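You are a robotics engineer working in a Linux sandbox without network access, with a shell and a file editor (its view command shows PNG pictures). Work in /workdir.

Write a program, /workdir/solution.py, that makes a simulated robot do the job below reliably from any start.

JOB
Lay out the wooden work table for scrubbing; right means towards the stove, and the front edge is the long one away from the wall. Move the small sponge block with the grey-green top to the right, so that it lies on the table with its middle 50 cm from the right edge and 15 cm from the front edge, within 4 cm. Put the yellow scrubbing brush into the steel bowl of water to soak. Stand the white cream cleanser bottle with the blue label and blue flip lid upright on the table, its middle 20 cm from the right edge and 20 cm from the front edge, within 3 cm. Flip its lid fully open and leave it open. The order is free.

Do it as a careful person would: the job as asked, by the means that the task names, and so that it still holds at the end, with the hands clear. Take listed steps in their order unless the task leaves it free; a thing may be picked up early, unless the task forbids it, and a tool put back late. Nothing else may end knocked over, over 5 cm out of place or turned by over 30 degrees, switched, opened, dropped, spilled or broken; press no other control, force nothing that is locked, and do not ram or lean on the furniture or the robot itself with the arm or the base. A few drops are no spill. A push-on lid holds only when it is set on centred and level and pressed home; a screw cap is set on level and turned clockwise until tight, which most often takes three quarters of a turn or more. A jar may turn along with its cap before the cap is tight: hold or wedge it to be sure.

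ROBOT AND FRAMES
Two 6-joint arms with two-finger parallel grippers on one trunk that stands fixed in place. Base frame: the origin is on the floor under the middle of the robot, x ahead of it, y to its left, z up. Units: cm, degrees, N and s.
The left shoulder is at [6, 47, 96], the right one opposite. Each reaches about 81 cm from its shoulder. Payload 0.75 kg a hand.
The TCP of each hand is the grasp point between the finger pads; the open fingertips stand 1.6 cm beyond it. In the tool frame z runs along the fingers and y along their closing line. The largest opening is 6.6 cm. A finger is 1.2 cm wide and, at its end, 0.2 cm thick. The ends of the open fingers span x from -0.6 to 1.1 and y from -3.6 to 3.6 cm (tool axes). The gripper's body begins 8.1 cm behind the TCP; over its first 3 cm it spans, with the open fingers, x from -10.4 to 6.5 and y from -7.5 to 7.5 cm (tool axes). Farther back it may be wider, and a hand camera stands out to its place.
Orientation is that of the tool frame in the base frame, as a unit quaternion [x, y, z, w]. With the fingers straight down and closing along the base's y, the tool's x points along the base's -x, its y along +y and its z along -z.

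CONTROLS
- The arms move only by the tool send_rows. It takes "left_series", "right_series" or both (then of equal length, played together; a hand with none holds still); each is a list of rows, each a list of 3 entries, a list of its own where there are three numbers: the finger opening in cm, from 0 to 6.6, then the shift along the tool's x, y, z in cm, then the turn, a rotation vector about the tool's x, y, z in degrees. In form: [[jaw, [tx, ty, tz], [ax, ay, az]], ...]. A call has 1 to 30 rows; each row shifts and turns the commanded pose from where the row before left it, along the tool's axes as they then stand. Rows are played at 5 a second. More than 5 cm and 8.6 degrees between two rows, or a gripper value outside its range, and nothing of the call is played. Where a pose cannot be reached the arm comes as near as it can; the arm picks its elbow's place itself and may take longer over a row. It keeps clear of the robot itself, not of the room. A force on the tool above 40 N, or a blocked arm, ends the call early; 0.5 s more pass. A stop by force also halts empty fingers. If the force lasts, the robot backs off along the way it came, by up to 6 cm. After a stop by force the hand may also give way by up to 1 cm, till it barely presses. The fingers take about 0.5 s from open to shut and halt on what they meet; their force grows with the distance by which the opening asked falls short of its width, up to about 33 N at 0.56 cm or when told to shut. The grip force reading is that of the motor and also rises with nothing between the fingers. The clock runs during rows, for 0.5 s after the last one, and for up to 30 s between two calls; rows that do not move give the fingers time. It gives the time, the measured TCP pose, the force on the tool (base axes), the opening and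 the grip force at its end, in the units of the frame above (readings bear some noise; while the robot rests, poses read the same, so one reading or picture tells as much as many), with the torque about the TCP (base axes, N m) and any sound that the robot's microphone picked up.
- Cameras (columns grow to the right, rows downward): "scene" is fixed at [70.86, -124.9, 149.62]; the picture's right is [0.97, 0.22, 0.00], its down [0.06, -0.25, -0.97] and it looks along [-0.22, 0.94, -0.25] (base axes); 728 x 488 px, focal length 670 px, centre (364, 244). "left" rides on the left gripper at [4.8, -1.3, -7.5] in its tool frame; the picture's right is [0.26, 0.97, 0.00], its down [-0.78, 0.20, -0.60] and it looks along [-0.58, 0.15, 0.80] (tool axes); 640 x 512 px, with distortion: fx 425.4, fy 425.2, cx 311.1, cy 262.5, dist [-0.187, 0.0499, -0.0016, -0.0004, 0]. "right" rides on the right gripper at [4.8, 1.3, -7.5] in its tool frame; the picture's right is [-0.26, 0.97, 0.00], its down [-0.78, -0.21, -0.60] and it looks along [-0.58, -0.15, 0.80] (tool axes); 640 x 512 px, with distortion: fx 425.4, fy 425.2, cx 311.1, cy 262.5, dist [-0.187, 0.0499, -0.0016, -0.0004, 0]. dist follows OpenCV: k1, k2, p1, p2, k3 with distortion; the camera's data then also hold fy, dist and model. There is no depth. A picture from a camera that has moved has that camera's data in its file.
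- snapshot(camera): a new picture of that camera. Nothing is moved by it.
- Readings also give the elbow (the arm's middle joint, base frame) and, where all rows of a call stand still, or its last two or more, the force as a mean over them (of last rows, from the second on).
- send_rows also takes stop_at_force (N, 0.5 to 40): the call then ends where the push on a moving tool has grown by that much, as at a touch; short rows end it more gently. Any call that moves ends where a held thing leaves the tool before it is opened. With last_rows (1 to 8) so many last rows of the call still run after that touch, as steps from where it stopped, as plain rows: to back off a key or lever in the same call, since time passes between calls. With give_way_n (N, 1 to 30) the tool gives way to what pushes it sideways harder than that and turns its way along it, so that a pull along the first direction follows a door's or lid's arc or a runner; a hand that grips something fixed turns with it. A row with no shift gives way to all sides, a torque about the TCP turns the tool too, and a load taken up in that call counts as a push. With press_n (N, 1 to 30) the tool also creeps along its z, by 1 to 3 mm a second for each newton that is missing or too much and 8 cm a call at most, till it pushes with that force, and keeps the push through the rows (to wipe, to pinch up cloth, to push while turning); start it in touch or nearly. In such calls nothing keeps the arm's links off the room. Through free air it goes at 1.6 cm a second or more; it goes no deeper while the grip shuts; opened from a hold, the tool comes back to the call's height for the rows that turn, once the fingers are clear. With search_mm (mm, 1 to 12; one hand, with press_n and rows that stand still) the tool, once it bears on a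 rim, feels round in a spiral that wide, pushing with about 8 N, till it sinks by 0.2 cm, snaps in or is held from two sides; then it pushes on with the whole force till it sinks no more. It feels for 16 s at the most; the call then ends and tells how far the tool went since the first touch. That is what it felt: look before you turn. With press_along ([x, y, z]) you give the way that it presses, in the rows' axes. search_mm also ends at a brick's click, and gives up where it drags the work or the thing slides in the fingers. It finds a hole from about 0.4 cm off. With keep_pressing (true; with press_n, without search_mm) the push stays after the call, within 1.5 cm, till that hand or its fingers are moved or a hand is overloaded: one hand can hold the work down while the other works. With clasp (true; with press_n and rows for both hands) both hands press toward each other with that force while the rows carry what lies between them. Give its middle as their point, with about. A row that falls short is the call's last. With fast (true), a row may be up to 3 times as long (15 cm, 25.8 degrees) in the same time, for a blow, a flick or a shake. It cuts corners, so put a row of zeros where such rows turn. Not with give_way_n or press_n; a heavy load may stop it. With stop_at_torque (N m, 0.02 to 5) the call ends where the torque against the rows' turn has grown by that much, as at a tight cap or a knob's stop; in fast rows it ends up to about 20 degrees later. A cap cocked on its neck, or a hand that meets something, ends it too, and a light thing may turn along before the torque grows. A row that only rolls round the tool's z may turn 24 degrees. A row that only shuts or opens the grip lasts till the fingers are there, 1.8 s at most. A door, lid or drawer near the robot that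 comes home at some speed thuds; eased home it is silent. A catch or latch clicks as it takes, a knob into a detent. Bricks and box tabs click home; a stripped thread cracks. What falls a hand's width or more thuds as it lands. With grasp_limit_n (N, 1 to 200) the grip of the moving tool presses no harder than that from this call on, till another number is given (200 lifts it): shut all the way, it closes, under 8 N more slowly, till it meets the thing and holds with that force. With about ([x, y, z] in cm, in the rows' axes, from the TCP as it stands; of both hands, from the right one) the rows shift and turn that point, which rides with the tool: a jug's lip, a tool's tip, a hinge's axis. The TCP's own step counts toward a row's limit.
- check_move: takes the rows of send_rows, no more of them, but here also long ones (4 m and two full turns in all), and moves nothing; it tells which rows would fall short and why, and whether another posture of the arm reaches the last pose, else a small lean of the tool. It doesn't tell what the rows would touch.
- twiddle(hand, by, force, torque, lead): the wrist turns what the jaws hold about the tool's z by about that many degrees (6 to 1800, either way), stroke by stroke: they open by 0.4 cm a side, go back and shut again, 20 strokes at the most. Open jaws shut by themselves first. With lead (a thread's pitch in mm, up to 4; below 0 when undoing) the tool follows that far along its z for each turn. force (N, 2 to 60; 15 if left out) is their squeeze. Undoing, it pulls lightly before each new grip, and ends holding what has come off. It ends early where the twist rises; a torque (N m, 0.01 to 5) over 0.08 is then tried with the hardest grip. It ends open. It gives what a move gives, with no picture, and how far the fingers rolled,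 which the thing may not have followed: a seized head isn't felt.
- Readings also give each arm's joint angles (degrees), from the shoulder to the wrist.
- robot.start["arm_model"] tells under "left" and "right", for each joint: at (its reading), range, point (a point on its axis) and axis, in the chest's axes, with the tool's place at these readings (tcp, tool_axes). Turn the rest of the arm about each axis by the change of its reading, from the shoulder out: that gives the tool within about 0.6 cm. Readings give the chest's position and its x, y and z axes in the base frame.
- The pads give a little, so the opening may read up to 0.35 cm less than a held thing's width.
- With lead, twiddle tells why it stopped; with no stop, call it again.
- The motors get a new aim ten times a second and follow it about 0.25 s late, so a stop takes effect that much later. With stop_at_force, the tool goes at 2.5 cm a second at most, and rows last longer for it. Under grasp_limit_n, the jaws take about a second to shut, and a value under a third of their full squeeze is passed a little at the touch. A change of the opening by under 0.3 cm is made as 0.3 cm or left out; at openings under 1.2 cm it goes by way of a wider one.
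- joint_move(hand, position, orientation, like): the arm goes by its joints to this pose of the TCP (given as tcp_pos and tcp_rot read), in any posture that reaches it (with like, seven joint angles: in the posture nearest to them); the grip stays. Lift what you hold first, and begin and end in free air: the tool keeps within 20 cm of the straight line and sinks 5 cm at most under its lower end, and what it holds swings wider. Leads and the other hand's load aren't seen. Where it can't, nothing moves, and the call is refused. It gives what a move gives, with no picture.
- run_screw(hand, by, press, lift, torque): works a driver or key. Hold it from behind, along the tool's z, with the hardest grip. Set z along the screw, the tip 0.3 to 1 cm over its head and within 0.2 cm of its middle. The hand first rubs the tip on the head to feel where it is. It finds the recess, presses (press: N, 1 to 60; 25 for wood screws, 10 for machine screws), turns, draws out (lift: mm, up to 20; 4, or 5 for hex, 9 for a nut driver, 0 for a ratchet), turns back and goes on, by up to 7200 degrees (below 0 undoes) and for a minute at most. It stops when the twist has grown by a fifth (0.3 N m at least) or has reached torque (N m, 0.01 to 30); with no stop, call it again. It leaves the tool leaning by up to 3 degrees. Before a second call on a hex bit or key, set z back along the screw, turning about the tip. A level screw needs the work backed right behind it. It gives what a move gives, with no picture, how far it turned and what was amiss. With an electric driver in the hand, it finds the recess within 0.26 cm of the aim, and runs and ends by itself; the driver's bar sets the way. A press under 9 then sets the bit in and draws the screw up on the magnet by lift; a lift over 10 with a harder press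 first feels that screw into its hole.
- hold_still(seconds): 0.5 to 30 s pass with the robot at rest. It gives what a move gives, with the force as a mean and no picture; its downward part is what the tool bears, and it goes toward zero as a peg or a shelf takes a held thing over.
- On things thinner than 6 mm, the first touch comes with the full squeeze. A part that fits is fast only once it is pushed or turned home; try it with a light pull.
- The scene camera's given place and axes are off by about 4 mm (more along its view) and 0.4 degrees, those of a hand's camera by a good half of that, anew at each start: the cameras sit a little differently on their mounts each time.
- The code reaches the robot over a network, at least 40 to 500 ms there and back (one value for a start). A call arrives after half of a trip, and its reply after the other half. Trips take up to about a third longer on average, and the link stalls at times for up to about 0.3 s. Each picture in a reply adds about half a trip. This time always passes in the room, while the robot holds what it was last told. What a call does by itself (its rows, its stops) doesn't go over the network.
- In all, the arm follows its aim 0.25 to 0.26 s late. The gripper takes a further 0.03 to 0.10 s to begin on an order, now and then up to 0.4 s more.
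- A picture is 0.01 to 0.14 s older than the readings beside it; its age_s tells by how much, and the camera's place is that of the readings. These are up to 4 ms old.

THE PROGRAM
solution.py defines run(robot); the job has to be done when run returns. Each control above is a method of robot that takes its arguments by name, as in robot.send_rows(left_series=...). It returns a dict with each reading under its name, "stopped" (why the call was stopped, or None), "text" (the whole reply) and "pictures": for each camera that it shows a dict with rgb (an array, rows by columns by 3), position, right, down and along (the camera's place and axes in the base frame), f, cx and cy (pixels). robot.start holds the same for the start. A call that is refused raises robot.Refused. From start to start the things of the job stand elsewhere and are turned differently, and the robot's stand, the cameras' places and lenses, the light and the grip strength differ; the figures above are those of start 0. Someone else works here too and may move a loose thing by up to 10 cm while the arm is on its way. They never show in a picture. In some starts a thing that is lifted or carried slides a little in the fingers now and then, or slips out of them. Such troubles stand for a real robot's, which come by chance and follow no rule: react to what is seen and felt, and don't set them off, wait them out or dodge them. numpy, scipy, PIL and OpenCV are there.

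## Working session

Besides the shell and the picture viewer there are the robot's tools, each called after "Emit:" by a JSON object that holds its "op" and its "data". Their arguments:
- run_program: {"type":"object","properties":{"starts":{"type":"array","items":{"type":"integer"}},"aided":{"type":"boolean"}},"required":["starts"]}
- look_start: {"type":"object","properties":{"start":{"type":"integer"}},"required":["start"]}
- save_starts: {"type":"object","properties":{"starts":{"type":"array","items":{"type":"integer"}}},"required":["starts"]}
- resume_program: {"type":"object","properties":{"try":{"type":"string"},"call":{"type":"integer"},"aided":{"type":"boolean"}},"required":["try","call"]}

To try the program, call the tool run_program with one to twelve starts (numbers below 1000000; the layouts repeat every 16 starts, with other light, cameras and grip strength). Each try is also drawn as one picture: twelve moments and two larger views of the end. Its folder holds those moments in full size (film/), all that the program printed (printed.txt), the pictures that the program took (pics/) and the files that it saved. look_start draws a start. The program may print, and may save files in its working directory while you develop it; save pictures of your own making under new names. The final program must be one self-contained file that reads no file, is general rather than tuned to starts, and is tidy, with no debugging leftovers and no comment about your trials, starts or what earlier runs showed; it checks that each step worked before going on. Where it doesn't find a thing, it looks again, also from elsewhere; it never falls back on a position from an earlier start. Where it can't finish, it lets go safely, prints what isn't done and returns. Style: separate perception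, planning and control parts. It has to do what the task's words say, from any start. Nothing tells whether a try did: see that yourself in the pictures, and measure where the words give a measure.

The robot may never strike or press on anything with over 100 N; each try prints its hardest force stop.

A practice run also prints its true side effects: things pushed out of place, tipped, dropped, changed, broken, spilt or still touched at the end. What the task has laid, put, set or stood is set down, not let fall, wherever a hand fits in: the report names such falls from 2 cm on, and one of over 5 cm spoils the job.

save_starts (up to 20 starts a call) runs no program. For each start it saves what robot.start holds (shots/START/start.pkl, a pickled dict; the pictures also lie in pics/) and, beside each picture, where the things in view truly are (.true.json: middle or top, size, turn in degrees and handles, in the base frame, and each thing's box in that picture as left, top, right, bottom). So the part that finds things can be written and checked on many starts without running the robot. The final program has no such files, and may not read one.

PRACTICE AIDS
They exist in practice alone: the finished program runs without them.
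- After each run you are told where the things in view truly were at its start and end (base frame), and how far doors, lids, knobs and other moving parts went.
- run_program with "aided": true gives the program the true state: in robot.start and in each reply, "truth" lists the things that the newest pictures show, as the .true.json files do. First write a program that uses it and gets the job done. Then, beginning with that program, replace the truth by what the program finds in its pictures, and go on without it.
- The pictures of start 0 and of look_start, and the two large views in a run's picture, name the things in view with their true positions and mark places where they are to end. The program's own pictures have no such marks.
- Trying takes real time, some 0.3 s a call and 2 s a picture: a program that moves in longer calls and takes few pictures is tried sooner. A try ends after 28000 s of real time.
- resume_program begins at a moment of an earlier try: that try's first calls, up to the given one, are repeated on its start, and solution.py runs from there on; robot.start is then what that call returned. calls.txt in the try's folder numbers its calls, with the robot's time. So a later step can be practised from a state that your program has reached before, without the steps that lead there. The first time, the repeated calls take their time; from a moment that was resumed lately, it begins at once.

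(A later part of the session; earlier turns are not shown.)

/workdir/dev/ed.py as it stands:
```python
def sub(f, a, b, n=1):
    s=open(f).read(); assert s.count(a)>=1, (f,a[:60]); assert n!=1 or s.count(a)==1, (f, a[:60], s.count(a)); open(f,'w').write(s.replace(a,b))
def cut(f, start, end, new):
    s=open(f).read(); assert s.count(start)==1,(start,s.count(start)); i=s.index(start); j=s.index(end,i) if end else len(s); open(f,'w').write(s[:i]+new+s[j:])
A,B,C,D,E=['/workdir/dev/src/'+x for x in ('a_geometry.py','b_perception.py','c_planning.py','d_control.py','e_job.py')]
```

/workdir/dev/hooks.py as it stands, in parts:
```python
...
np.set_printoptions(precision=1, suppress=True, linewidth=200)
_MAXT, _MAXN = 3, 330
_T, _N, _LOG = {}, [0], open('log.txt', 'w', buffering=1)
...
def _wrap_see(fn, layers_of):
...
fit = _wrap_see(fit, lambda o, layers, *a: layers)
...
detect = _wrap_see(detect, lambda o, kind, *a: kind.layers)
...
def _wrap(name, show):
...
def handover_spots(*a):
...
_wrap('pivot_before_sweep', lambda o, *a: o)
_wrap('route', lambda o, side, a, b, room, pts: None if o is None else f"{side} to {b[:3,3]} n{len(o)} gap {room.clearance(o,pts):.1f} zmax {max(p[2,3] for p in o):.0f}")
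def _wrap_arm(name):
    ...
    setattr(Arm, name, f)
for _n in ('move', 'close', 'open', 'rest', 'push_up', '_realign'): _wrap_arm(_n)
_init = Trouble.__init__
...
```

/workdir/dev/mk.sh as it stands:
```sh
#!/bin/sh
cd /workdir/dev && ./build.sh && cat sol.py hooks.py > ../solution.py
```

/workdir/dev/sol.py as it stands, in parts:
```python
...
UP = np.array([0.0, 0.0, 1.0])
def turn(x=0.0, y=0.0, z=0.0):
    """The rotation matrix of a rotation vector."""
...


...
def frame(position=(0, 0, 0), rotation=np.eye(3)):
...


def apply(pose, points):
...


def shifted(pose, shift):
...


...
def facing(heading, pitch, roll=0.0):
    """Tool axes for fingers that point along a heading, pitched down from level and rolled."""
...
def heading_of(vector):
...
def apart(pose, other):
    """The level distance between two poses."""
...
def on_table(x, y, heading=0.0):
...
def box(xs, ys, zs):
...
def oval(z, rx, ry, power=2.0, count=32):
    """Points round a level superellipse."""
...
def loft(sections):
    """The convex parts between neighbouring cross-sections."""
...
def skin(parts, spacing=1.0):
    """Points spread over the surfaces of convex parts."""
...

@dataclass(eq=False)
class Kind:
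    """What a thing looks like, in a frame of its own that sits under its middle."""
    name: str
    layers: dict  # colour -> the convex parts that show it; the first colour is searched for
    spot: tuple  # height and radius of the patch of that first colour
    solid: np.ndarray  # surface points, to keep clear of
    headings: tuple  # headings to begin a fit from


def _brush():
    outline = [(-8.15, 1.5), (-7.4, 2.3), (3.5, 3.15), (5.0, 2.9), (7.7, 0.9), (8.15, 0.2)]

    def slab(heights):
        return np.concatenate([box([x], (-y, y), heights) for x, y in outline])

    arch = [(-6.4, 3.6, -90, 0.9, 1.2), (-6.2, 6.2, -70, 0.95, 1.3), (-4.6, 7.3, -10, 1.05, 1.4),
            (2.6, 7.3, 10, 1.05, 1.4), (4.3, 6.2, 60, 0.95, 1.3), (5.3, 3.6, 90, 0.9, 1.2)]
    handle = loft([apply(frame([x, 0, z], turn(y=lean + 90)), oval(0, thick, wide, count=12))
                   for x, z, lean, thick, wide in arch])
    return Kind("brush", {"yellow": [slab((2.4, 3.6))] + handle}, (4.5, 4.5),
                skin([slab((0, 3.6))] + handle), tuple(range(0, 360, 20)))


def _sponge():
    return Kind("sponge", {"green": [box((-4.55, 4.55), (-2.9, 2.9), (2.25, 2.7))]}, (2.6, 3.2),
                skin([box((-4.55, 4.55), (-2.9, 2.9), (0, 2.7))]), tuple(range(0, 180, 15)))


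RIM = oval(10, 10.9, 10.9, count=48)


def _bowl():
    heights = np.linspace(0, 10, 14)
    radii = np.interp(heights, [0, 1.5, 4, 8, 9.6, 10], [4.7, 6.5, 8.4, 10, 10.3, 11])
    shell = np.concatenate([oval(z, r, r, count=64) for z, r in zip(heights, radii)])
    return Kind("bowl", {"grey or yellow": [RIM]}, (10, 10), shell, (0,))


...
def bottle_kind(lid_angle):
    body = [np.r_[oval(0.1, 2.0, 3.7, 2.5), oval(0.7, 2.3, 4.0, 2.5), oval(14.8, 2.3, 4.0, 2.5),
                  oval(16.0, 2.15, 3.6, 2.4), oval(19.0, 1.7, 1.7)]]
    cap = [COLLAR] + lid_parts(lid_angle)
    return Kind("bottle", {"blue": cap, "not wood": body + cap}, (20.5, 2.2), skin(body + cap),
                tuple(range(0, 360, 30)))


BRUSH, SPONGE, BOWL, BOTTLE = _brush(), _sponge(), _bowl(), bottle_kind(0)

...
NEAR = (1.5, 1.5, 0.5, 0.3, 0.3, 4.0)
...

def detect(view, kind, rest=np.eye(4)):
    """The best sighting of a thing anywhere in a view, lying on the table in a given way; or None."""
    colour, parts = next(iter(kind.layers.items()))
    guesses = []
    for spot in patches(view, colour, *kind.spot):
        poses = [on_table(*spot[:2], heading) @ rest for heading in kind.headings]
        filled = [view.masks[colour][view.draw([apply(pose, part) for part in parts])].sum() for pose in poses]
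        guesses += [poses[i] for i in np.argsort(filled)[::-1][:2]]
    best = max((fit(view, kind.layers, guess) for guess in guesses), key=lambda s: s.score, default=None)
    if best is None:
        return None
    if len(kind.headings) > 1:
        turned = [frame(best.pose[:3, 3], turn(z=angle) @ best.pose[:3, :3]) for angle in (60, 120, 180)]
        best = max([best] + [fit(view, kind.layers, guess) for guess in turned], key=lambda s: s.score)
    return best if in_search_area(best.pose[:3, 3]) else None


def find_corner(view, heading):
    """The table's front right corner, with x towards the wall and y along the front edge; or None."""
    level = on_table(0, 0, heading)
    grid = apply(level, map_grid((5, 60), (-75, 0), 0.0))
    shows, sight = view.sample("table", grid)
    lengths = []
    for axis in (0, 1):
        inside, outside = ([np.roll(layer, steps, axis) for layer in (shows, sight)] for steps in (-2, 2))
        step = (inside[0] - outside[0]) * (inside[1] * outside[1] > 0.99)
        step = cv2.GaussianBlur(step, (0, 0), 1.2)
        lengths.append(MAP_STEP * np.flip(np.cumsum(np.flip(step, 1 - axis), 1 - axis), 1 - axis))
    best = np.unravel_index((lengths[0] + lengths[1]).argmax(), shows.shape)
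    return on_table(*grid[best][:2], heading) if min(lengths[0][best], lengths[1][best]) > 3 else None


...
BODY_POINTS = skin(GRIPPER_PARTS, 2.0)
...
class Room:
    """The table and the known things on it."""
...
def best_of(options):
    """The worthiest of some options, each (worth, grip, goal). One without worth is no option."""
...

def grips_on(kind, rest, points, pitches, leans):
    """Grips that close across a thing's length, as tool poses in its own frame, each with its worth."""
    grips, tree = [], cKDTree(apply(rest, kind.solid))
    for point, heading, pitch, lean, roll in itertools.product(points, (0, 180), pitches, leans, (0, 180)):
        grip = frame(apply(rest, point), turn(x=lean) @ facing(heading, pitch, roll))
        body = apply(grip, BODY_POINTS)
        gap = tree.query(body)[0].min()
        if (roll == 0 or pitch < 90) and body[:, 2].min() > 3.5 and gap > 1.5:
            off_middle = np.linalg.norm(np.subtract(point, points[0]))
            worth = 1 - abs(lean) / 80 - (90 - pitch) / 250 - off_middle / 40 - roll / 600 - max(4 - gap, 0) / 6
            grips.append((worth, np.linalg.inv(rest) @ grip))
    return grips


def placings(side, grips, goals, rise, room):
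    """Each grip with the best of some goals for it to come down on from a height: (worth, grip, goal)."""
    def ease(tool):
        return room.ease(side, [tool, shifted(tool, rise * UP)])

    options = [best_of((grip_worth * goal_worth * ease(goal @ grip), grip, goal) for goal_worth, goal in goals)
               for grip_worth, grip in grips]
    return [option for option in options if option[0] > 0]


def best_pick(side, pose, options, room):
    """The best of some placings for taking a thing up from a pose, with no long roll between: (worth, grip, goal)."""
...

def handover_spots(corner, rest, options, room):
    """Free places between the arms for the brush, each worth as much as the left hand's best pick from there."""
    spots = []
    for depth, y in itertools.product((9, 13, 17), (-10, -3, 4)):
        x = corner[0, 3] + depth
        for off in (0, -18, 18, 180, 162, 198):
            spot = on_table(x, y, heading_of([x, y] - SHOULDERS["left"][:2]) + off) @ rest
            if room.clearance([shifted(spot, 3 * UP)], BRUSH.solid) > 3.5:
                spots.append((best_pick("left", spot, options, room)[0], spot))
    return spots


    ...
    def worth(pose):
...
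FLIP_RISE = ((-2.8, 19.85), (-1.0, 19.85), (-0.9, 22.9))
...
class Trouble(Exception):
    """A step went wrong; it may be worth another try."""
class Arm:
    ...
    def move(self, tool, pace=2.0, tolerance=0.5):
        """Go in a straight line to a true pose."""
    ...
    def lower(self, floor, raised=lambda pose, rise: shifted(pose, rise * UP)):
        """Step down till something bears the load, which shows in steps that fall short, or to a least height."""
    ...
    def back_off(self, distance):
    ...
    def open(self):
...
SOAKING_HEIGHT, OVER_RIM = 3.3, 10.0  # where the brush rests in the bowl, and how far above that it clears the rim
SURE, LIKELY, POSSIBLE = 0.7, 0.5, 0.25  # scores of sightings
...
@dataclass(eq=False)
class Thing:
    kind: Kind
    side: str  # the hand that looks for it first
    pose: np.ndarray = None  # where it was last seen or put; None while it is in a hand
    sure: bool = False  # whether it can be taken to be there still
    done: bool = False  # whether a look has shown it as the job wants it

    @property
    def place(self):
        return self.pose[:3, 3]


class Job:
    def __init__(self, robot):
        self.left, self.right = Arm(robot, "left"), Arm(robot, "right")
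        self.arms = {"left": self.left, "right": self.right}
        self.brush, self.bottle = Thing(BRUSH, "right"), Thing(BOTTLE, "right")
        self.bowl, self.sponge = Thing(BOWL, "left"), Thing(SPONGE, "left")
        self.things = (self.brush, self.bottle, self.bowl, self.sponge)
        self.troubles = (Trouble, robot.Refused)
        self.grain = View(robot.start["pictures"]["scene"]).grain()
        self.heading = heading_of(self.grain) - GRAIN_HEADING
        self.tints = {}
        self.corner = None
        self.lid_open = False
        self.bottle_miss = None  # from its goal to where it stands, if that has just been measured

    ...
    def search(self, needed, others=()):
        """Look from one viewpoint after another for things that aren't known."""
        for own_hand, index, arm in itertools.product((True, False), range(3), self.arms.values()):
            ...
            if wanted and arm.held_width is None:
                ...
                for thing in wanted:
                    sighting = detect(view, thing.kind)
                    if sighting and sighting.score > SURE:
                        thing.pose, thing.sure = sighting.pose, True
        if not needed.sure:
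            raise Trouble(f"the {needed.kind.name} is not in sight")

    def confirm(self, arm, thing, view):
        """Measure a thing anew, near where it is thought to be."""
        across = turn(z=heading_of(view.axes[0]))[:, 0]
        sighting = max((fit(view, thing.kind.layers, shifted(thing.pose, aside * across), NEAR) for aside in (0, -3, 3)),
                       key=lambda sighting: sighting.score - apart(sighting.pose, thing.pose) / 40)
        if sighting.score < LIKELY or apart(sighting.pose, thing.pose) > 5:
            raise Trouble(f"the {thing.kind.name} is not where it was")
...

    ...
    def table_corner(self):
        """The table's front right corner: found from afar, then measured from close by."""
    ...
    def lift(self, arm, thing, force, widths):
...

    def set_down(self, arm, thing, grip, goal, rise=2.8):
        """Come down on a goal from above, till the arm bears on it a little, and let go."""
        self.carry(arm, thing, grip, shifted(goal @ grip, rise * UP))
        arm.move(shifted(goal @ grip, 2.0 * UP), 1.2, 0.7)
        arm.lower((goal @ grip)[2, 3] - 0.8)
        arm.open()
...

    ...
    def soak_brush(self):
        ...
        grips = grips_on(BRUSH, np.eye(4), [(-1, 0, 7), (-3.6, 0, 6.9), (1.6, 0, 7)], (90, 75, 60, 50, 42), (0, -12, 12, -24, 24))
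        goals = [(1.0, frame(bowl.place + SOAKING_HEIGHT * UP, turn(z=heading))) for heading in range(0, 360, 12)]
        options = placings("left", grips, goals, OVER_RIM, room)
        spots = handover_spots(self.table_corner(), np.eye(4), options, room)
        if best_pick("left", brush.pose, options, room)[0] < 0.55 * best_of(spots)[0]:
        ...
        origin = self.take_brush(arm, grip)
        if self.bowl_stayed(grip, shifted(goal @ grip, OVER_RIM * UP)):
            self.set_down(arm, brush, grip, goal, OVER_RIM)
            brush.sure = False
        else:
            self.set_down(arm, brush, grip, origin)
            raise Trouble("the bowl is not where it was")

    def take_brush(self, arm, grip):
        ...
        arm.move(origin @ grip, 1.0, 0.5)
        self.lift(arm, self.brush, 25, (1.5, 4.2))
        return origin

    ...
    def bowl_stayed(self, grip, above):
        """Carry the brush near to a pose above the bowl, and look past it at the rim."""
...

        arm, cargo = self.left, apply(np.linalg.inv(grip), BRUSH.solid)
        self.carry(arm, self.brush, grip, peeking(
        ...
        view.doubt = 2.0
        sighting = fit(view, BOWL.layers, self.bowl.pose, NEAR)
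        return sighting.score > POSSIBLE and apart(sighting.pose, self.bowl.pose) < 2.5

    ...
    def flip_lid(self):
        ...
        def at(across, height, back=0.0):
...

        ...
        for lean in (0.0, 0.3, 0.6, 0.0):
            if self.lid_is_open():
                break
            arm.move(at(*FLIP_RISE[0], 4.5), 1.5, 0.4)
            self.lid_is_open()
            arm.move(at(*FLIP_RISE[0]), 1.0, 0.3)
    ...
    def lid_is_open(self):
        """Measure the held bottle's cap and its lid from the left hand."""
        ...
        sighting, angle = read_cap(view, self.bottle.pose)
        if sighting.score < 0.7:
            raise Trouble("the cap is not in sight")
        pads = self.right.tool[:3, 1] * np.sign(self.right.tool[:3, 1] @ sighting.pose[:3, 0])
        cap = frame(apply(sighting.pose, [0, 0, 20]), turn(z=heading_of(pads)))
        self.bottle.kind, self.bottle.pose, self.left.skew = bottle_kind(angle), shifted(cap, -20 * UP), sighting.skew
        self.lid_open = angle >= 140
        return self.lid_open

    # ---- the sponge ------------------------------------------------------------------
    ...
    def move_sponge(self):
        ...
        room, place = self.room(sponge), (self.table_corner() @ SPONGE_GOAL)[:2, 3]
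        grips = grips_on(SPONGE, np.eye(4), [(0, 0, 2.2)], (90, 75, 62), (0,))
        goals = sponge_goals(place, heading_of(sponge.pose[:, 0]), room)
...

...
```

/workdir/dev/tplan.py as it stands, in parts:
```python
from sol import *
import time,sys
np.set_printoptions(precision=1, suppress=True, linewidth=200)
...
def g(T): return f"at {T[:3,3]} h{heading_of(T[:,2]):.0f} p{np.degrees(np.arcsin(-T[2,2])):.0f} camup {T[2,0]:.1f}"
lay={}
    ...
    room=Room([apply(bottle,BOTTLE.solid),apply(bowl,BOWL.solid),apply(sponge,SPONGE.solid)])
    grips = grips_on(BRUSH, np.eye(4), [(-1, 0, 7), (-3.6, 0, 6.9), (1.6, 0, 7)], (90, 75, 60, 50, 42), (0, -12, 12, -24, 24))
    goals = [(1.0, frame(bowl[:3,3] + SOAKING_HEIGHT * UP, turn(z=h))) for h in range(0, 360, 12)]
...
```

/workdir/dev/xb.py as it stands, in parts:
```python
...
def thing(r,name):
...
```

View /workdir/pics/a.png

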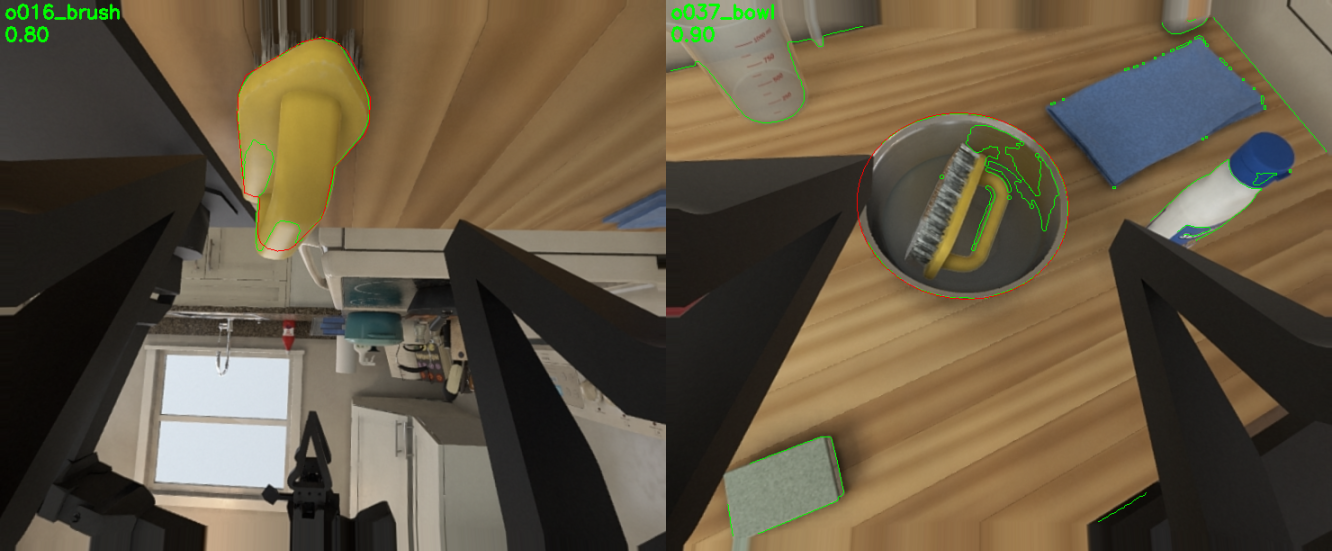

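```bash
cd /workdir/dev; cat > e4.py <<'EOF'
from ed import *
cut(A,'@dataclass(eq=False)\nclass Kind:','RIM = oval','''@dataclass(eq=False)
class Kind:
    """A thing as it lies on the table, in a frame of its own that sits under its middle."""
    name: str
    layers: dict  # colour -> the convex parts that show it; the first colour is searched for
    spot: tuple  # height and radius of the patch of that first colour
    solid: np.ndarray  # surface points, to keep clear of
    headings: range  # headings to begin a fit from
    holds: tuple = ()  # frames in which fingers from above can close along y, the best first


def brush_kind(roll):
    """The brush on its bristles, to be taken by the handle; or rolled onto a side, to be taken by the block."""
    outline = [(-8.15, 1.5), (-7.4, 2.3), (3.5, 3.15), (5.0, 2.9), (7.7, 0.9), (8.15, 0.2)]
    arch = [(-6.4, 3.6, -90, 0.9, 1.2), (-6.2, 6.2, -70, 0.95, 1.3), (-4.6, 7.3, -10, 1.05, 1.4),
            (2.6, 7.3, 10, 1.05, 1.4), (4.3, 6.2, 60, 0.95, 1.3), (5.3, 3.6, 90, 0.9, 1.2)]
    block, back = (np.concatenate([box([x], (-y, y), heights) for x, y in outline]) for heights in ((0, 3.6), (2.4, 3.6)))
    handle = loft([apply(frame([x, 0, z], turn(y=lean + 90)), oval(0, thick, wide, count=12))
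                   for x, z, lean, thick, wide in arch])
    side = np.sign(roll)
    holds = ([frame([x, 1.2 * side, 1.5], turn(x=-90 * side)) for x in (0, -2.5, 2.5)] if roll
             else [frame([x, 0, 7]) for x in (-1, -3.6, 1.6)])
    rolled = skin([block] + handle) @ turn(x=roll).T
    rest = frame([0, -apply(frame(rotation=turn(x=roll)), 4.2 * UP)[1], -rolled[:, 2].min()], turn(x=roll))
    return Kind("brush", {"yellow": [apply(rest, part) for part in [back] + handle]}, (2.5 if roll else 4.5, 4.5),
                rolled + rest[:3, 3], range(0, 360, 20), tuple(rest @ hold for hold in holds))


def sponge_kind():
    top, whole = (box((-4.55, 4.55), (-2.9, 2.9), (bottom, 2.7)) for bottom in (2.25, 0))
    return Kind("sponge", {"green": [top]}, (2.6, 3.2), skin([whole]), range(0, 180, 15), (frame([0, 0, 2.2]),))


''')
sub(A,'def _bowl():','def bowl_kind():')
sub(A,'shell, (0,))','shell, range(1))')
sub(A,'''(20.5, 2.2), skin(body + cap),
                tuple(range(0, 360, 30)))''','''(20.5, 2.2), skin(body + cap), range(0, 360, 30))''')
sub(A,'''BRUSH, SPONGE, BOWL, BOTTLE = _brush(), _sponge(), _bowl(), bottle_kind(0)''','''SPONGE, BOWL = sponge_kind(), bowl_kind()''')
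sub(B,'''def detect(view, kind, rest=np.eye(4)):
    """The best sighting of a thing anywhere in a view, lying on the table in a given way; or None."""''','''def detect(view, kind):
    """The best sighting of a thing anywhere on the table, or None."""''')
sub(B,'on_table(*spot[:2], heading) @ rest for','on_table(*spot[:2], heading) for')
sub(B,'''def find_corner(''','''def find_near(view, kind, pose):
    """The best sighting of a thing at about the place where it is thought to be."""
    across = turn(z=heading_of(view.axes[0]))[:, 0]
    return max((fit(view, kind.layers, shifted(pose, aside * across), NEAR) for aside in (0, -3, 3)),
               key=lambda sighting: sighting.score - apart(sighting.pose, pose) / 40)


def find_corner(''')
cut(C,'def grips_on(','def placings(','''def grips_on(kind, pitches, leans):
    """Grips that close across a thing's length, as tool poses in its own frame, each with its worth."""
    grips, tree = [], cKDTree(kind.solid)
    for hold, heading, pitch, lean, roll in itertools.product(kind.holds, (0, 180), pitches, leans, (0, 180)):
        grip = hold @ frame(rotation=turn(x=lean) @ facing(heading, pitch, roll))
        body = apply(grip, BODY_POINTS)
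        gap = tree.query(body)[0].min()
        if (roll == 0 or pitch < 90) and body[:, 2].min() > 3.5 and gap > 1.5:
            flaws = abs(lean) / 80, (90 - pitch) / 250, apart(hold, kind.holds[0]) / 40, roll / 600, max(4 - gap, 0) / 6
            grips.append((1 - sum(flaws), grip))
    return grips


''')
sub(C,'def handover_spots(corner, rest, options, room):','def handover_spots(corner, kind, options, room):')
sub(C,' + off) @ rest\n',' + off)\n')
sub(C,'3 * UP)], BRUSH.solid)','3 * UP)], kind.solid)')
cut(E,'@dataclass(eq=False)\nclass Thing:','class Job:','''class Thing:
    def __init__(self, side, *kinds):
        self.side = side  # the hand that looks for it first
        self.kinds, self.kind = kinds, kinds[0]  # the ways in which it may be found, and the one in which it was
        self.pose = None  # where it was last seen or put; None while it is in a hand
        self.sure = False  # whether it can be taken to be there still
        self.done = False  # whether a look has shown it as the job wants it

    @property
    def place(self):
        return self.pose[:3, 3]

    def seek_in(self, view):
        best = SURE
        for kind in self.kinds:
            sighting = detect(view, kind)
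            if sighting and sighting.score > best:
                best, self.kind, self.pose, self.sure = sighting.score, kind, sighting.pose, True


''')
sub(E,'''        self.brush, self.bottle = Thing(BRUSH, "right"), Thing(BOTTLE, "right")
        self.bowl, self.sponge = Thing(BOWL, "left"), Thing(SPONGE, "left")
''','''        self.brush = Thing("right", brush_kind(0), brush_kind(114), brush_kind(-114))
        self.bottle = Thing("right", bottle_kind(0))
        self.bowl, self.sponge = Thing("left", BOWL), Thing("left", SPONGE)
''')
sub(E,'''        self.lid_open = False
''','''        self.doubted_bowl = None  # where the bowl was thought to be when a look past the brush didn't bear that out
        self.lid_open = False
''')
sub(E,'''                    sighting = detect(view, thing.kind)
                    if sighting and sighting.score > SURE:
                        thing.pose, thing.sure = sighting.pose, True
''','''                    thing.seek_in(view)
''')
sub(E,'''        across = turn(z=heading_of(view.axes[0]))[:, 0]
        sighting = max((fit(view, thing.kind.layers, shifted(thing.pose, aside * across), NEAR) for aside in (0, -3, 3)),
                       key=lambda sighting: sighting.score - apart(sighting.pose, thing.pose) / 40)
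''','''        sighting = find_near(view, thing.kind, thing.pose)
''')
sub(E,'''grips_on(BRUSH, np.eye(4), [(-1, 0, 7), (-3.6, 0, 6.9), (1.6, 0, 7)], (90, 75, 60, 50, 42), (0, -12, 12, -24, 24))''','''grips_on(brush.kind, (90, 75, 60, 50, 42), (0, -12, 12, -24, 24))''')
sub(E,'handover_spots(self.table_corner(), np.eye(4), options, room)','handover_spots(self.table_corner(), brush.kind, options, room)')
sub(E,'''        if self.bowl_stayed(grip, shifted(goal @ grip, OVER_RIM * UP)):
            self.set_down(arm, brush, grip, goal, OVER_RIM)
            brush.sure = False
        else:
            self.set_down(arm, brush, grip, origin)
            raise Trouble("the bowl is not where it was")
''','''        seen_anew = self.doubted_bowl is not None and apart(self.doubted_bowl, bowl.pose) < 2
        if not seen_anew and not self.bowl_stayed(grip, shifted(goal @ grip, OVER_RIM * UP)):
            self.doubted_bowl = bowl.pose
            self.set_down(arm, brush, grip, origin)
            raise Trouble("the bowl is not where it was")
        self.set_down(arm, brush, grip, goal, OVER_RIM, 2.0)
        brush.sure = False
''')
sub(E,'''goal, rise=2.8):
        """Come down on a goal from above, till the arm bears on it a little, and let go."""''','''goal, rise=2.8, depth=0.8):
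        """Come down on a goal from above, till the thing rests or is some depth below it, and let go."""''')
sub(E,'arm.lower((goal @ grip)[2, 3] - 0.8)','arm.lower((goal @ grip)[2, 3] - depth)')
sub(E,'self.lift(arm, self.brush, 25, (1.5, 4.2))','self.lift(arm, self.brush, 25, (1.5, 4.6))')
sub(E,'apply(np.linalg.inv(grip), BRUSH.solid)','apply(np.linalg.inv(grip), self.brush.kind.solid)')
sub(E,'''        sighting = fit(view, BOWL.layers, self.bowl.pose, NEAR)
        return sighting.score > POSSIBLE and apart(sighting.pose, self.bowl.pose) < 2.5''','''        sighting = find_near(view, BOWL, self.bowl.pose)
        return sighting.score > POSSIBLE and apart(sighting.pose, self.bowl.pose) < 3.2''')
sub(E,'grips_on(SPONGE, np.eye(4), [(0, 0, 2.2)], (90, 75, 62), (0,))','grips_on(SPONGE, (90, 75, 62), (0,))')
sub(E,'''        if sighting.score < 0.7:
            raise Trouble("the cap is not in sight")''','''        if sighting.score < LIKELY:
            raise Trouble("the cap is not in sight")''')
sub(E,'''        self.bottle.kind, self.bottle.pose, self.left.skew = bottle_kind(angle), shifted(cap, -20 * UP), sighting.skew
        self.lid_open = angle >= 140
''','''        self.bottle.kind, self.bottle.pose, self.left.skew = bottle_kind(angle), shifted(cap, -20 * UP), sighting.skew
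        self.bottle.kinds = (self.bottle.kind,)
        self.lid_open = angle >= 140 and sighting.score > SURE
''')
sub(E,'''            self.lid_is_open()
            arm.move(at(*FLIP_RISE[0]), 1.0, 0.3)''','''            if self.lid_is_open():
                arm.back_off(5)
                break
            arm.move(at(*FLIP_RISE[0]), 1.0, 0.3)''')
s=open('hooks.py').read()
s=s.replace("for _n in ('move', 'close', 'open', 'rest', 'push_up', '_realign')","for _n in ('move', 'close', 'open', 'rest', 'push_up', '_realign', 'lower')").replace("_MAXT, _MAXN = 3, 330","_MAXT, _MAXN = 5, 420")
s=s.replace("_wrap('route', lambda o, side, a, b, room, pts:","find_near = _wrap_see(find_near, lambda o, kind, *a: kind.layers)\n_wrap('route', lambda o, side, a, b, room, pts:")
open('hooks.py','w').write(s)
for f in ('t1.py','tplan.py'):
    s=open(f).read().replace('from sol import *','from sol import *\nBRUSH,BOTTLE=brush_kind(0),bottle_kind(0)',1); open(f,'w').write(s)
EOF
python e4.py; ./mk.sh; cat > t15.py <<'EOF'
from tplan import *
K=[brush_kind(0),brush_kind(114),brush_kind(-114)]
for k in K: print(k.solid.min(0),k.solid.max(0),[h[:3,3] for h in k.holds],k.holds[0][:3,2])
for s,(brush,bottle,bowl,sponge,corner) in list(lay.items())[int(sys.argv[1])::2]:
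  for k in K[:2]:
    t0=time.time()
    room=Room([apply(bottle,BOTTLE.solid),apply(bowl,BOWL.solid),apply(sponge,SPONGE.solid)])
    grips = grips_on(k, (90, 75, 60, 50, 42), (0, -12, 12, -24, 24))
    goals = [(1.0, frame(bowl[:3,3] + SOAKING_HEIGHT * UP, turn(z=h))) for h in range(0, 360, 12)]
    options = placings("left", grips, goals, OVER_RIM, room); t1=time.time()
    b=brush
    w,grip,goal=best_pick('left',b,options,room)
    out=f'{s} grips {len(grips)} opts {len(options)} best {max([0]+[o[0] for o in options]):.2f} direct {w:.2f}'
    spots=handover_spots(corner,k,options,room)
    if w<0.55*best_of(spots)[0]:
        w,gr,spot=best_pick('right',b,placings('right',grips,spots,2.8,room),room)
        out+=f' | right {w:.2f}'
        if gr is not None:
            b=spot; w,grip,goal=best_pick('left',b,options,room)
    if grip is not None: out+=f' | left {w:.2f} {g(goal@grip)} lean {np.degrees(np.arcsin(grip[2,1])):.0f}'
    print(out,f'({t1-t0:.0f}s {time.time()-t1:.0f}s)',flush=True)
EOF
(python t15.py 0 > o0.txt &) ; python t15.py 1 > o1.txt; sleep 10; cat o0.txt o1.txt
```

```text
[-8.2 -3.1  0. ] [8.2 3.1 8.3] [array([-1.,  0.,  7.]), array([-3.6,  0. ,  7. ]), array([1.6, 0. , 7. ])] [0. 0. 1.]
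[-8.1 -3.9  0. ] [8.1 5.1 7.2] [array([0. , 2. , 4.8]), array([-2.5,  2. ,  4.8]), array([2.5, 2. , 4.8])] [ 0.  -0.4  0.9]
[-8.1 -5.1  0. ] [8.1 3.8 7.2] [array([ 0. , -2. ,  4.8]), array([-2.5, -2. ,  4.8]), array([ 2.5, -2. ,  4.8])] [0.  0.4 0.9]
0 grips 254 opts 54 best 0.41 direct 0.41 | left 0.41 at [ 64.5  26.7 100.3] h-12 p50 camup -0.6 lean 0 (2s 1s)
0 grips 161 opts 6 best 0.04 direct 0.04 | left 0.04 at [67.8 29.2 98.1] h-34 p49 camup -0.6 lean 12 (1s 0s)
2 grips 254 opts 161 best 0.74 direct 0.51 | left 0.51 at [ 59.8  21.4 100.3] h-22 p49 camup -0.6 lean 12 (2s 2s)
2 grips 161 opts 66 best 0.52 direct 0.07 | right 0.49 | left 0.52 at [60.9 22.6 98.1] h-15 p62 camup -0.2 lean 24 (1s 2s)
4 grips 254 opts 73 best 0.46 direct 0.00 | right 0.40 | left 0.46 at [ 62.5  24.7 100.3] h-12 p50 camup -0.6 lean 0 (2s 3s)
4 grips 161 opts 14 best 0.16 direct 0.00 | right 0.13 | left 0.14 at [64.5 26.8 98.1] h-4 p58 camup -0.5 lean 12 (1s 2s)
6 grips 254 opts 11 best 0.30 direct 0.18 | left 0.18 at [ 66.7  22.5 100.3] h-24 p42 camup -0.7 lean 0 (1s 0s)
6 grips 161 opts 1 best 0.01 direct 0.01 | left 0.01 at [68.5 23.8 98.1] h-10 p49 camup -0.6 lean 12 (1s 0s)
8 grips 254 opts 166 best 0.77 direct 0.00 | right 0.77 | left 0.77 at [ 53.7  21.5 100.3] h-24 p60 camup -0.5 lean 0 (2s 6s)
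8 grips 161 opts 70 best 0.61 direct 0.00 | right 0.61 | left 0.61 at [58.9 20.6 98.1] h-15 p62 camup -0.2 lean 24 (1s 3s)
10 grips 254 opts 19 best 0.33 direct 0.03 | right 0.31 | left 0.33 at [ 65.1  21.1 100.3] h-36 p42 camup 0.7 lean 0 (1s 4s)
10 grips 161 opts 1 best 0.02 direct 0.00 | right 0.02 | left 0.02 at [67.1 22.1 98.1] h-22 p49 camup -0.6 lean 12 (1s 2s)
12 grips 254 opts 83 best 0.49 direct 0.00 | right 0.40 | left 0.49 at [ 57.7  17.5 100.3] h-24 p50 camup -0.6 lean 0 (2s 5s)
12 grips 161 opts 23 best 0.21 direct 0.00 | right 0.14 | left 0.21 at [60.1 19.1 98.1] h-16 p58 camup -0.5 lean 12 (1s 3s)
14 grips 254 opts 204 best 0.88 direct 0.88 | left 0.88 at [ 52.2  22.6 100.3] h-36 p60 camup -0.5 lean 0 (2s 4s)
14 grips 161 opts 97 best 0.86 direct 0.51 | left 0.51 at [52.8 25.2 98.1] h-10 p71 camup -0.3 lean 12 (2s 2s)
[-8.2 -3.1  0. ] [8.2 3.1 8.3] [array([-1.,  0.,  7.]), array([-3.6,  0. ,  7. ]), array([1.6, 0. , 7. ])] [0. 0. 1.]
[-8.1 -3.9  0. ] [8.1 5.1 7.2] [array([0. , 2. , 4.8]), array([-2.5,  2. ,  4.8]), array([2.5, 2. , 4.8])] [ 0.  -0.4  0.9]
[-8.1 -5.1  0. ] [8.1 3.8 7.2] [array([ 0. , -2. ,  4.8]), array([-2.5, -2. ,  4.8]), array([ 2.5, -2. ,  4.8])] [0.  0.4 0.9]
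1 grips 254 opts 172 best 0.79 direct 0.00 | right 0.79 | left 0.79 at [ 56.7  30.5 100.3] h-24 p60 camup -0.5 lean 0 (2s 7s)
1 grips 161 opts 75 best 0.67 direct 0.00 | right 0.67 | left 0.67 at [61.9 29.6 98.1] h-15 p62 camup -0.2 lean 24 (1s 3s)
3 grips 254 opts 9 best 0.28 direct 0.00 | right 0.20 | left 0.28 at [ 66.5  20.7 100.3] h-12 p42 camup 0.7 lean 0 (1s 2s)
3 grips 161 opts 0 best 0.00 direct 0.00 (1s 0s)
5 grips 254 opts 206 best 0.88 direct 0.00 | right 0.80 | left 0.88 at [ 52.3  24.7 100.3] h-48 p60 camup -0.5 lean 0 (2s 8s)
5 grips 161 opts 99 best 0.89 direct 0.00 | right 0.65 | left 0.89 at [54.7 23.  98.1] h-30 p66 camup -0.0 lean 24 (2s 4s)
7 grips 254 opts 202 best 0.87 direct 0.00 | right 0.81 | left 0.81 at [ 53.4  30.  100.3] h0 p60 camup -0.5 lean 0 (2s 8s)
7 grips 161 opts 95 best 0.83 direct 0.00 | right 0.83 | left 0.83 at [58.9 30.6 98.1] h-15 p62 camup -0.2 lean 24 (2s 4s)
9 grips 254 opts 144 best 0.72 direct 0.00 | right 0.72 | left 0.72 at [ 58.7  29.5 100.3] h-24 p60 camup -0.5 lean 0 (2s 5s)
9 grips 161 opts 59 best 0.44 direct 0.00 | right 0.44 | left 0.44 at [63.9 28.6 98.1] h-15 p62 camup -0.2 lean 24 (1s 2s)
11 grips 254 opts 202 best 0.87 direct 0.58 | left 0.58 at [ 53.   18.8 100.3] h-32 p58 camup -0.5 lean -12 (2s 3s)
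11 grips 161 opts 95 best 0.83 direct 0.61 | left 0.61 at [51.1 15.9 98.1] h-54 p66 camup -0.0 lean -24 (2s 1s)
13 grips 254 opts 75 best 0.47 direct 0.00 | right 0.47 | left 0.47 at [ 61.7  24.5 100.3] h-24 p50 camup -0.6 lean 0 (1s 6s)
13 grips 161 opts 16 best 0.19 direct 0.00 | right 0.19 | left 0.19 at [63.5 25.8 98.1] h-4 p58 camup -0.5 lean 12 (1s 3s)
15 grips 254 opts 54 best 0.42 direct 0.00 | right 0.39 | left 0.42 at [ 62.7  22.5 100.3] h-24 p50 camup -0.6 lean 0 (1s 5s)
15 grips 161 opts 5 best 0.04 direct 0.00 | right 0.03 | left 0.04 at [65.8 24.2 98.1] h-34 p49 camup -0.6 lean 12 (1s 3s)
```

```bash
cd /workdir/dev; cat > e5.py <<'EOF'
from ed import *
sub(E,'goal, OVER_RIM, 2.0)','goal, OVER_RIM)')
sub(E,'''goal, rise=2.8, depth=0.8):
        """Come down on a goal from above, till the thing rests or is some depth below it, and let go."""''','''goal, rise=2.8):
        """Come down on a goal from above, till the thing rests, and let go."""''')
sub(E,'[2, 3] - depth)','[2, 3] - 0.8)')
sub(E,'''        goals = [(1.0, frame(bowl.place + SOAKING_HEIGHT * UP, turn(z=heading))) for heading in range(0, 360, 12)]
''','''        goals = [(worth, frame(bowl.place + (SOAKING_HEIGHT + short) * UP, turn(z=heading)))
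                 for worth, short in ((1.0, 0.0), (0.3, 2.0)) for heading in range(0, 360, 12)]
''')
EOF
python e5.py; ./mk.sh
```

```text
(no output)
```

Emit:
{"op": "run_program", "data": {"starts": [17,27,30,21,22,28,35,42], "aided": true}}

```text
start 17: the program ran to its end; ended at 393 s after 182 calls; force stops 0; side effects: none; picture: runs/019_start17/film.png
truly, at the start (base frame, cm): white scrub sponge middle [41.0, 48.5, 91.4]; scrubbing brush middle [32.4, -22.7, 94.2], turned 17.0 degrees; steel mixing bowl middle [59.8, 29.4, 95.0], turned 11.0 degrees; cream cleanser middle [50.1, 0.7, 100.3], turned -90.0 degrees; cream cleanser flip lid middle [50.1, 0.7, 111.0], turned to -0.0 degrees (shut 0.0, open 150.0)
truly, at the end (base frame, cm): white scrub sponge middle [38.3, 12.2, 91.4]; scrubbing brush middle [60.5, 29.6, 95.2], turned -18.0 degrees; steel mixing bowl middle [60.0, 29.4, 95.0], turned 11.0 degrees; cream cleanser middle [44.3, -17.2, 100.3], turned -40.0 degrees; cream cleanser flip lid middle [46.8, -14.2, 111.4], turned to 150.0 degrees (shut 0.0, open 150.0)
truly, parts that move: cream cleanser flip lid turns from 0 (shut) to 150 (open) degrees: -0 at the start, -0 to 150 on the way, 150 at the end; cooktop spray trigger turns from 0 (shut) to 24 (open) degrees: -0 at the start, -0 to -0 on the way, -0 at the end; right table drawer slides from 0 (shut) to 360 (open) mm: 0 at the start, 0 to 0 on the way, 0 at the end; kitchen cleaner spray bottle trigger turns from 0 (shut) to 20 (open) degrees: -0 at the start, -0 to -0 on the way, -0 at the end
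The table is laid out.

start 27: the program ran to its end; ended at 381 s after 178 calls; force stops 0; side effects: none; picture: runs/019_start27/film.png
truly, at the start (base frame, cm): white scrub sponge middle [41.0, 48.5, 91.4]; work table top [61.0, 23.5, 90.0], turned -90.0 degrees; scrubbing brush middle [33.6, -3.6, 94.2], turned -169.0 degrees; steel mixing bowl middle [52.0, 19.4, 95.0], turned -69.0 degrees; cream cleanser middle [49.1, -0.2, 100.3], turned -90.0 degrees; cream cleanser flip lid middle [49.1, -0.2, 111.0], turned to -0.0 degrees (shut 0.0, open 150.0)
truly, at the end (base frame, cm): white scrub sponge middle [37.5, 10.9, 91.4]; work table top [61.0, 23.5, 90.0], turned -90.0 degrees; scrubbing brush middle [50.8, 19.6, 97.5], turned 168.0 degrees; steel mixing bowl middle [51.2, 19.5, 95.0], turned -72.0 degrees; cream cleanser middle [43.8, -18.5, 100.3], turned -54.0 degrees; cream cleanser flip lid middle [47.0, -16.2, 111.4], turned to 150.0 degrees (shut 0.0, open 150.0)
truly, parts that move: cream cleanser flip lid turns from 0 (shut) to 150 (open) degrees: -0 at the start, -0 to 150 on the way, 150 at the end; right table drawer slides from 0 (shut) to 360 (open) mm: 0 at the start, 0 to 0 on the way, 0 at the end; cooktop spray trigger turns from 0 (shut) to 24 (open) degrees: -0 at the start, -0 to -0 on the way, -0 at the end
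The table is laid out.

start 30: the program ran to its end; ended at 385 s after 152 calls; force stops 0; side effects: none; picture: runs/019_start30/film.png
truly, at the start (base frame, cm): white scrub sponge middle [41.0, 48.5, 91.4]; work table top [61.0, 23.5, 90.0], turned -90.0 degrees; scrubbing brush middle [35.5, -2.7, 94.2], turned -27.0 degrees; steel mixing bowl middle [53.2, 21.6, 95.0], turned 149.0 degrees; cream cleanser middle [53.9, -0.9, 100.3], turned -90.0 degrees; cream cleanser flip lid middle [53.9, -0.9, 111.0], turned to -0.0 degrees (shut 0.0, open 150.0)
truly, at the end (base frame, cm): white scrub sponge middle [39.0, 12.9, 91.4]; work table top [61.0, 23.5, 90.0], turned -90.0 degrees; scrubbing brush middle [53.6, 22.1, 95.2], turned 9.0 degrees; steel mixing bowl middle [53.2, 21.6, 95.0], turned 149.0 degrees; cream cleanser middle [43.3, -18.3, 100.3], turned -40.0 degrees; cream cleanser flip lid middle [45.9, -15.3, 111.4], turned to 150.0 degrees (shut 0.0, open 150.0)
truly, parts that move: cream cleanser flip lid turns from 0 (shut) to 150 (open) degrees: -0 at the start, -0 to 150 on the way, 150 at the end; cooktop spray trigger turns from 0 (shut) to 24 (open) degrees: -0 at the start, -0 to -0 on the way, -0 at the end; right table drawer slides from 0 (shut) to 360 (open) mm: 0 at the start, 0 to 0 on the way, 0 at the end
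brush: the brush is not where it was
The table is laid out.

start 21: the program ran to its end; ended at 365 s after 157 calls; force stops 0; side effects: none; picture: runs/019_start21/film.png
truly, at the start (base frame, cm): white scrub sponge middle [41.0, 48.5, 91.4]; work table top [61.0, 23.5, 90.0], turned -90.0 degrees; scrubbing brush middle [47.1, -23.8, 94.2], turned 141.0 degrees; steel mixing bowl middle [53.1, 23.5, 95.0], turned 43.0 degrees; cream cleanser middle [49.7, -1.6, 100.3], turned -90.0 degrees; cream cleanser flip lid middle [49.7, -1.6, 111.0], turned to -0.0 degrees (shut 0.0, open 150.0); left table drawer middle [48.2, 50.5, 76.7], slid to 0.0 (shut 0.0, open 36.0)
truly, at the end (base frame, cm): white scrub sponge middle [38.7, 11.7, 91.4]; work table top [61.0, 23.5, 90.0], turned -90.0 degrees; scrubbing brush middle [53.1, 23.7, 97.6], turned -1.0 degrees; steel mixing bowl middle [53.1, 23.5, 95.0], turned 43.0 degrees; cream cleanser middle [43.8, -18.3, 100.3], turned -53.0 degrees; cream cleanser flip lid middle [46.9, -15.9, 111.4], turned to 150.0 degrees (shut 0.0, open 150.0); left table drawer middle [48.2, 50.5, 76.7], slid to 0.0 (shut 0.0, open 36.0)
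truly, parts that move: cream cleanser flip lid turns from 0 (shut) to 150 (open) degrees: -0 at the start, -0 to 150 on the way, 150 at the end; left table drawer slides from 0 (shut) to 360 (open) mm: 0 at the start, 0 to 0 on the way, 0 at the end; cooktop spray trigger turns from 0 (shut) to 24 (open) degrees: -0 at the start, -0 to -0 on the way, -0 at the end; right table drawer slides from 0 (shut) to 360 (open) mm: 0 at the start, 0 to 0 on the way, 0 at the end; kitchen cleaner spray bottle trigger turns from 0 (shut) to 20 (open) degrees: -0 at the start, -0 to -0 on the way, -0 at the end
brush: the brush has moved
The table is laid out.

start 22: the program ran to its end; ended at 261 s after 126 calls; force stops 0; side effects: none; picture: runs/019_start22/film.png
truly, at the start (base frame, cm): white scrub sponge middle [46.0, 48.5, 91.4]; scrubbing brush middle [33.4, -10.9, 94.2], turned -79.0 degrees; steel mixing bowl middle [70.0, 20.9, 95.0], turned -65.0 degrees; cream cleanser middle [51.8, 2.0, 100.3], turned -90.0 degrees; cream cleanser flip lid middle [51.8, 2.0, 111.0], turned to -0.0 degrees (shut 0.0, open 150.0)
truly, at the end (base frame, cm): white scrub sponge middle [44.1, 11.9, 91.4]; scrubbing brush middle [70.0, 20.7, 97.6], turned -18.0 degrees; steel mixing bowl middle [70.1, 20.8, 95.0], turned -65.0 degrees; cream cleanser middle [49.1, -18.4, 100.3], turned -59.0 degrees; cream cleanser flip lid middle [52.5, -16.4, 111.4], turned to 150.0 degrees (shut 0.0, open 150.0)
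truly, parts that move: cream cleanser flip lid turns from 0 (shut) to 150 (open) degrees: -0 at the start, -0 to 150 on the way, 150 at the end; right table drawer slides from 0 (shut) to 360 (open) mm: 0 at the start, 0 to 0 on the way, 0 at the end; kitchen cleaner spray bottle trigger turns from 0 (shut) to 20 (open) degrees: -0 at the start, -0 to -0 on the way, -0 at the end; cooktop spray trigger turns from 0 (shut) to 24 (open) degrees: -0 at the start, -0 to -0 on the way, -0 at the end
The table is laid out.

start 28: the program ran to its end; ended at 305 s after 150 calls; force stops 0; side effects: none; picture: runs/019_start28/film.png
truly, at the start (base frame, cm): white scrub sponge middle [46.0, 43.5, 91.4]; scrubbing brush middle [53.7, -16.3, 94.2], turned 179.0 degrees; steel mixing bowl middle [61.3, 15.6, 95.0], turned 107.0 degrees; cream cleanser middle [55.8, -5.3, 100.3], turned -90.0 degrees; cream cleanser flip lid middle [55.8, -5.3, 111.0], turned to -0.0 degrees (shut 0.0, open 150.0)
truly, at the end (base frame, cm): white scrub sponge middle [43.9, 7.5, 91.4]; scrubbing brush middle [61.5, 15.6, 97.6], turned -36.0 degrees; steel mixing bowl middle [61.4, 15.6, 95.0], turned 107.0 degrees; cream cleanser middle [47.7, -22.1, 100.3], turned -55.0 degrees; cream cleanser flip lid middle [50.9, -19.9, 111.4], turned to 150.0 degrees (shut 0.0, open 150.0)
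truly, parts that move: cream cleanser flip lid turns from 0 (shut) to 150 (open) degrees: -0 at the start, -0 to 150 on the way, 150 at the end; cooktop spray trigger turns from 0 (shut) to 24 (open) degrees: -0 at the start, -0 to -0 on the way, -0 at the end; right table drawer slides from 0 (shut) to 360 (open) mm: 0 at the start, 0 to 0 on the way, 0 at the end
The table is laid out.

start 35: the program ran to its end; ended at 333 s after 160 calls; force stops 0; side effects: none; picture: runs/019_start35/film.png
truly, at the start (base frame, cm): white scrub sponge middle [46.0, 43.5, 91.4]; work table top [66.0, 18.5, 90.0], turned -90.0 degrees; scrubbing brush middle [49.1, -20.4, 94.2], turned -113.0 degrees; steel mixing bowl middle [69.8, 19.8, 95.0], turned 66.0 degrees; cream cleanser middle [51.4, -5.6, 100.3], turned -90.0 degrees; cream cleanser flip lid middle [51.4, -5.6, 111.0], turned to -0.0 degrees (shut 0.0, open 150.0)
truly, at the end (base frame, cm): white scrub sponge middle [43.7, 7.5, 91.4]; work table top [66.0, 18.5, 90.0], turned -90.0 degrees; scrubbing brush middle [69.7, 19.9, 97.6], turned -12.0 degrees; steel mixing bowl middle [69.8, 19.8, 95.0], turned 67.0 degrees; cream cleanser middle [48.8, -23.8, 100.3], turned -66.0 degrees; cream cleanser flip lid middle [52.4, -22.2, 111.4], turned to 150.0 degrees (shut 0.0, open 150.0)
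truly, parts that move: cream cleanser flip lid turns from 0 (shut) to 150 (open) degrees: -0 at the start, -0 to 150 on the way, 150 at the end; cooktop spray trigger turns from 0 (shut) to 24 (open) degrees: -0 at the start, -0 to -0 on the way, -0 at the end; kitchen cleaner spray bottle trigger turns from 0 (shut) to 20 (open) degrees: -0 at the start, -0 to -0 on the way, -0 at the end
The table is laid out.

start 42: the program ran to its end; ended at 358 s after 157 calls; force stops 0; side effects: none; picture: runs/019_start42/film.png
truly, at the start (base frame, cm): white scrub sponge middle [46.0, 43.5, 91.4]; scrubbing brush middle [34.6, -14.1, 94.2], turned -120.0 degrees; steel mixing bowl middle [68.4, 19.0, 95.0], turned -111.0 degrees; cream cleanser middle [56.0, -3.9, 100.3], turned -90.0 degrees; cream cleanser flip lid middle [56.0, -3.9, 111.0], turned to -0.0 degrees (shut 0.0, open 150.0)
truly, at the end (base frame, cm): white scrub sponge middle [43.7, 7.0, 91.4]; scrubbing brush middle [68.3, 18.9, 97.6], turned -11.0 degrees; steel mixing bowl middle [68.4, 18.9, 95.0], turned -112.0 degrees; cream cleanser middle [49.5, -23.3, 100.3], turned -57.0 degrees; cream cleanser flip lid middle [52.8, -21.2, 111.4], turned to 150.0 degrees (shut 0.0, open 150.0)
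truly, parts that move: cream cleanser flip lid turns from 0 (shut) to 150 (open) degrees: -0 at the start, -0 to 150 on the way, 150 at the end; right table drawer slides from 0 (shut) to 360 (open) mm: 0 at the start, 0 to 0 on the way, 0 at the end; kitchen cleaner spray bottle trigger turns from 0 (shut) to 20 (open) degrees: -0 at the start, -0 to -0 on the way, -0 at the end; cooktop spray trigger turns from 0 (shut) to 24 (open) degrees: -0 at the start, -0 to -0 on the way, -0 at the end
The table is laid out.
```

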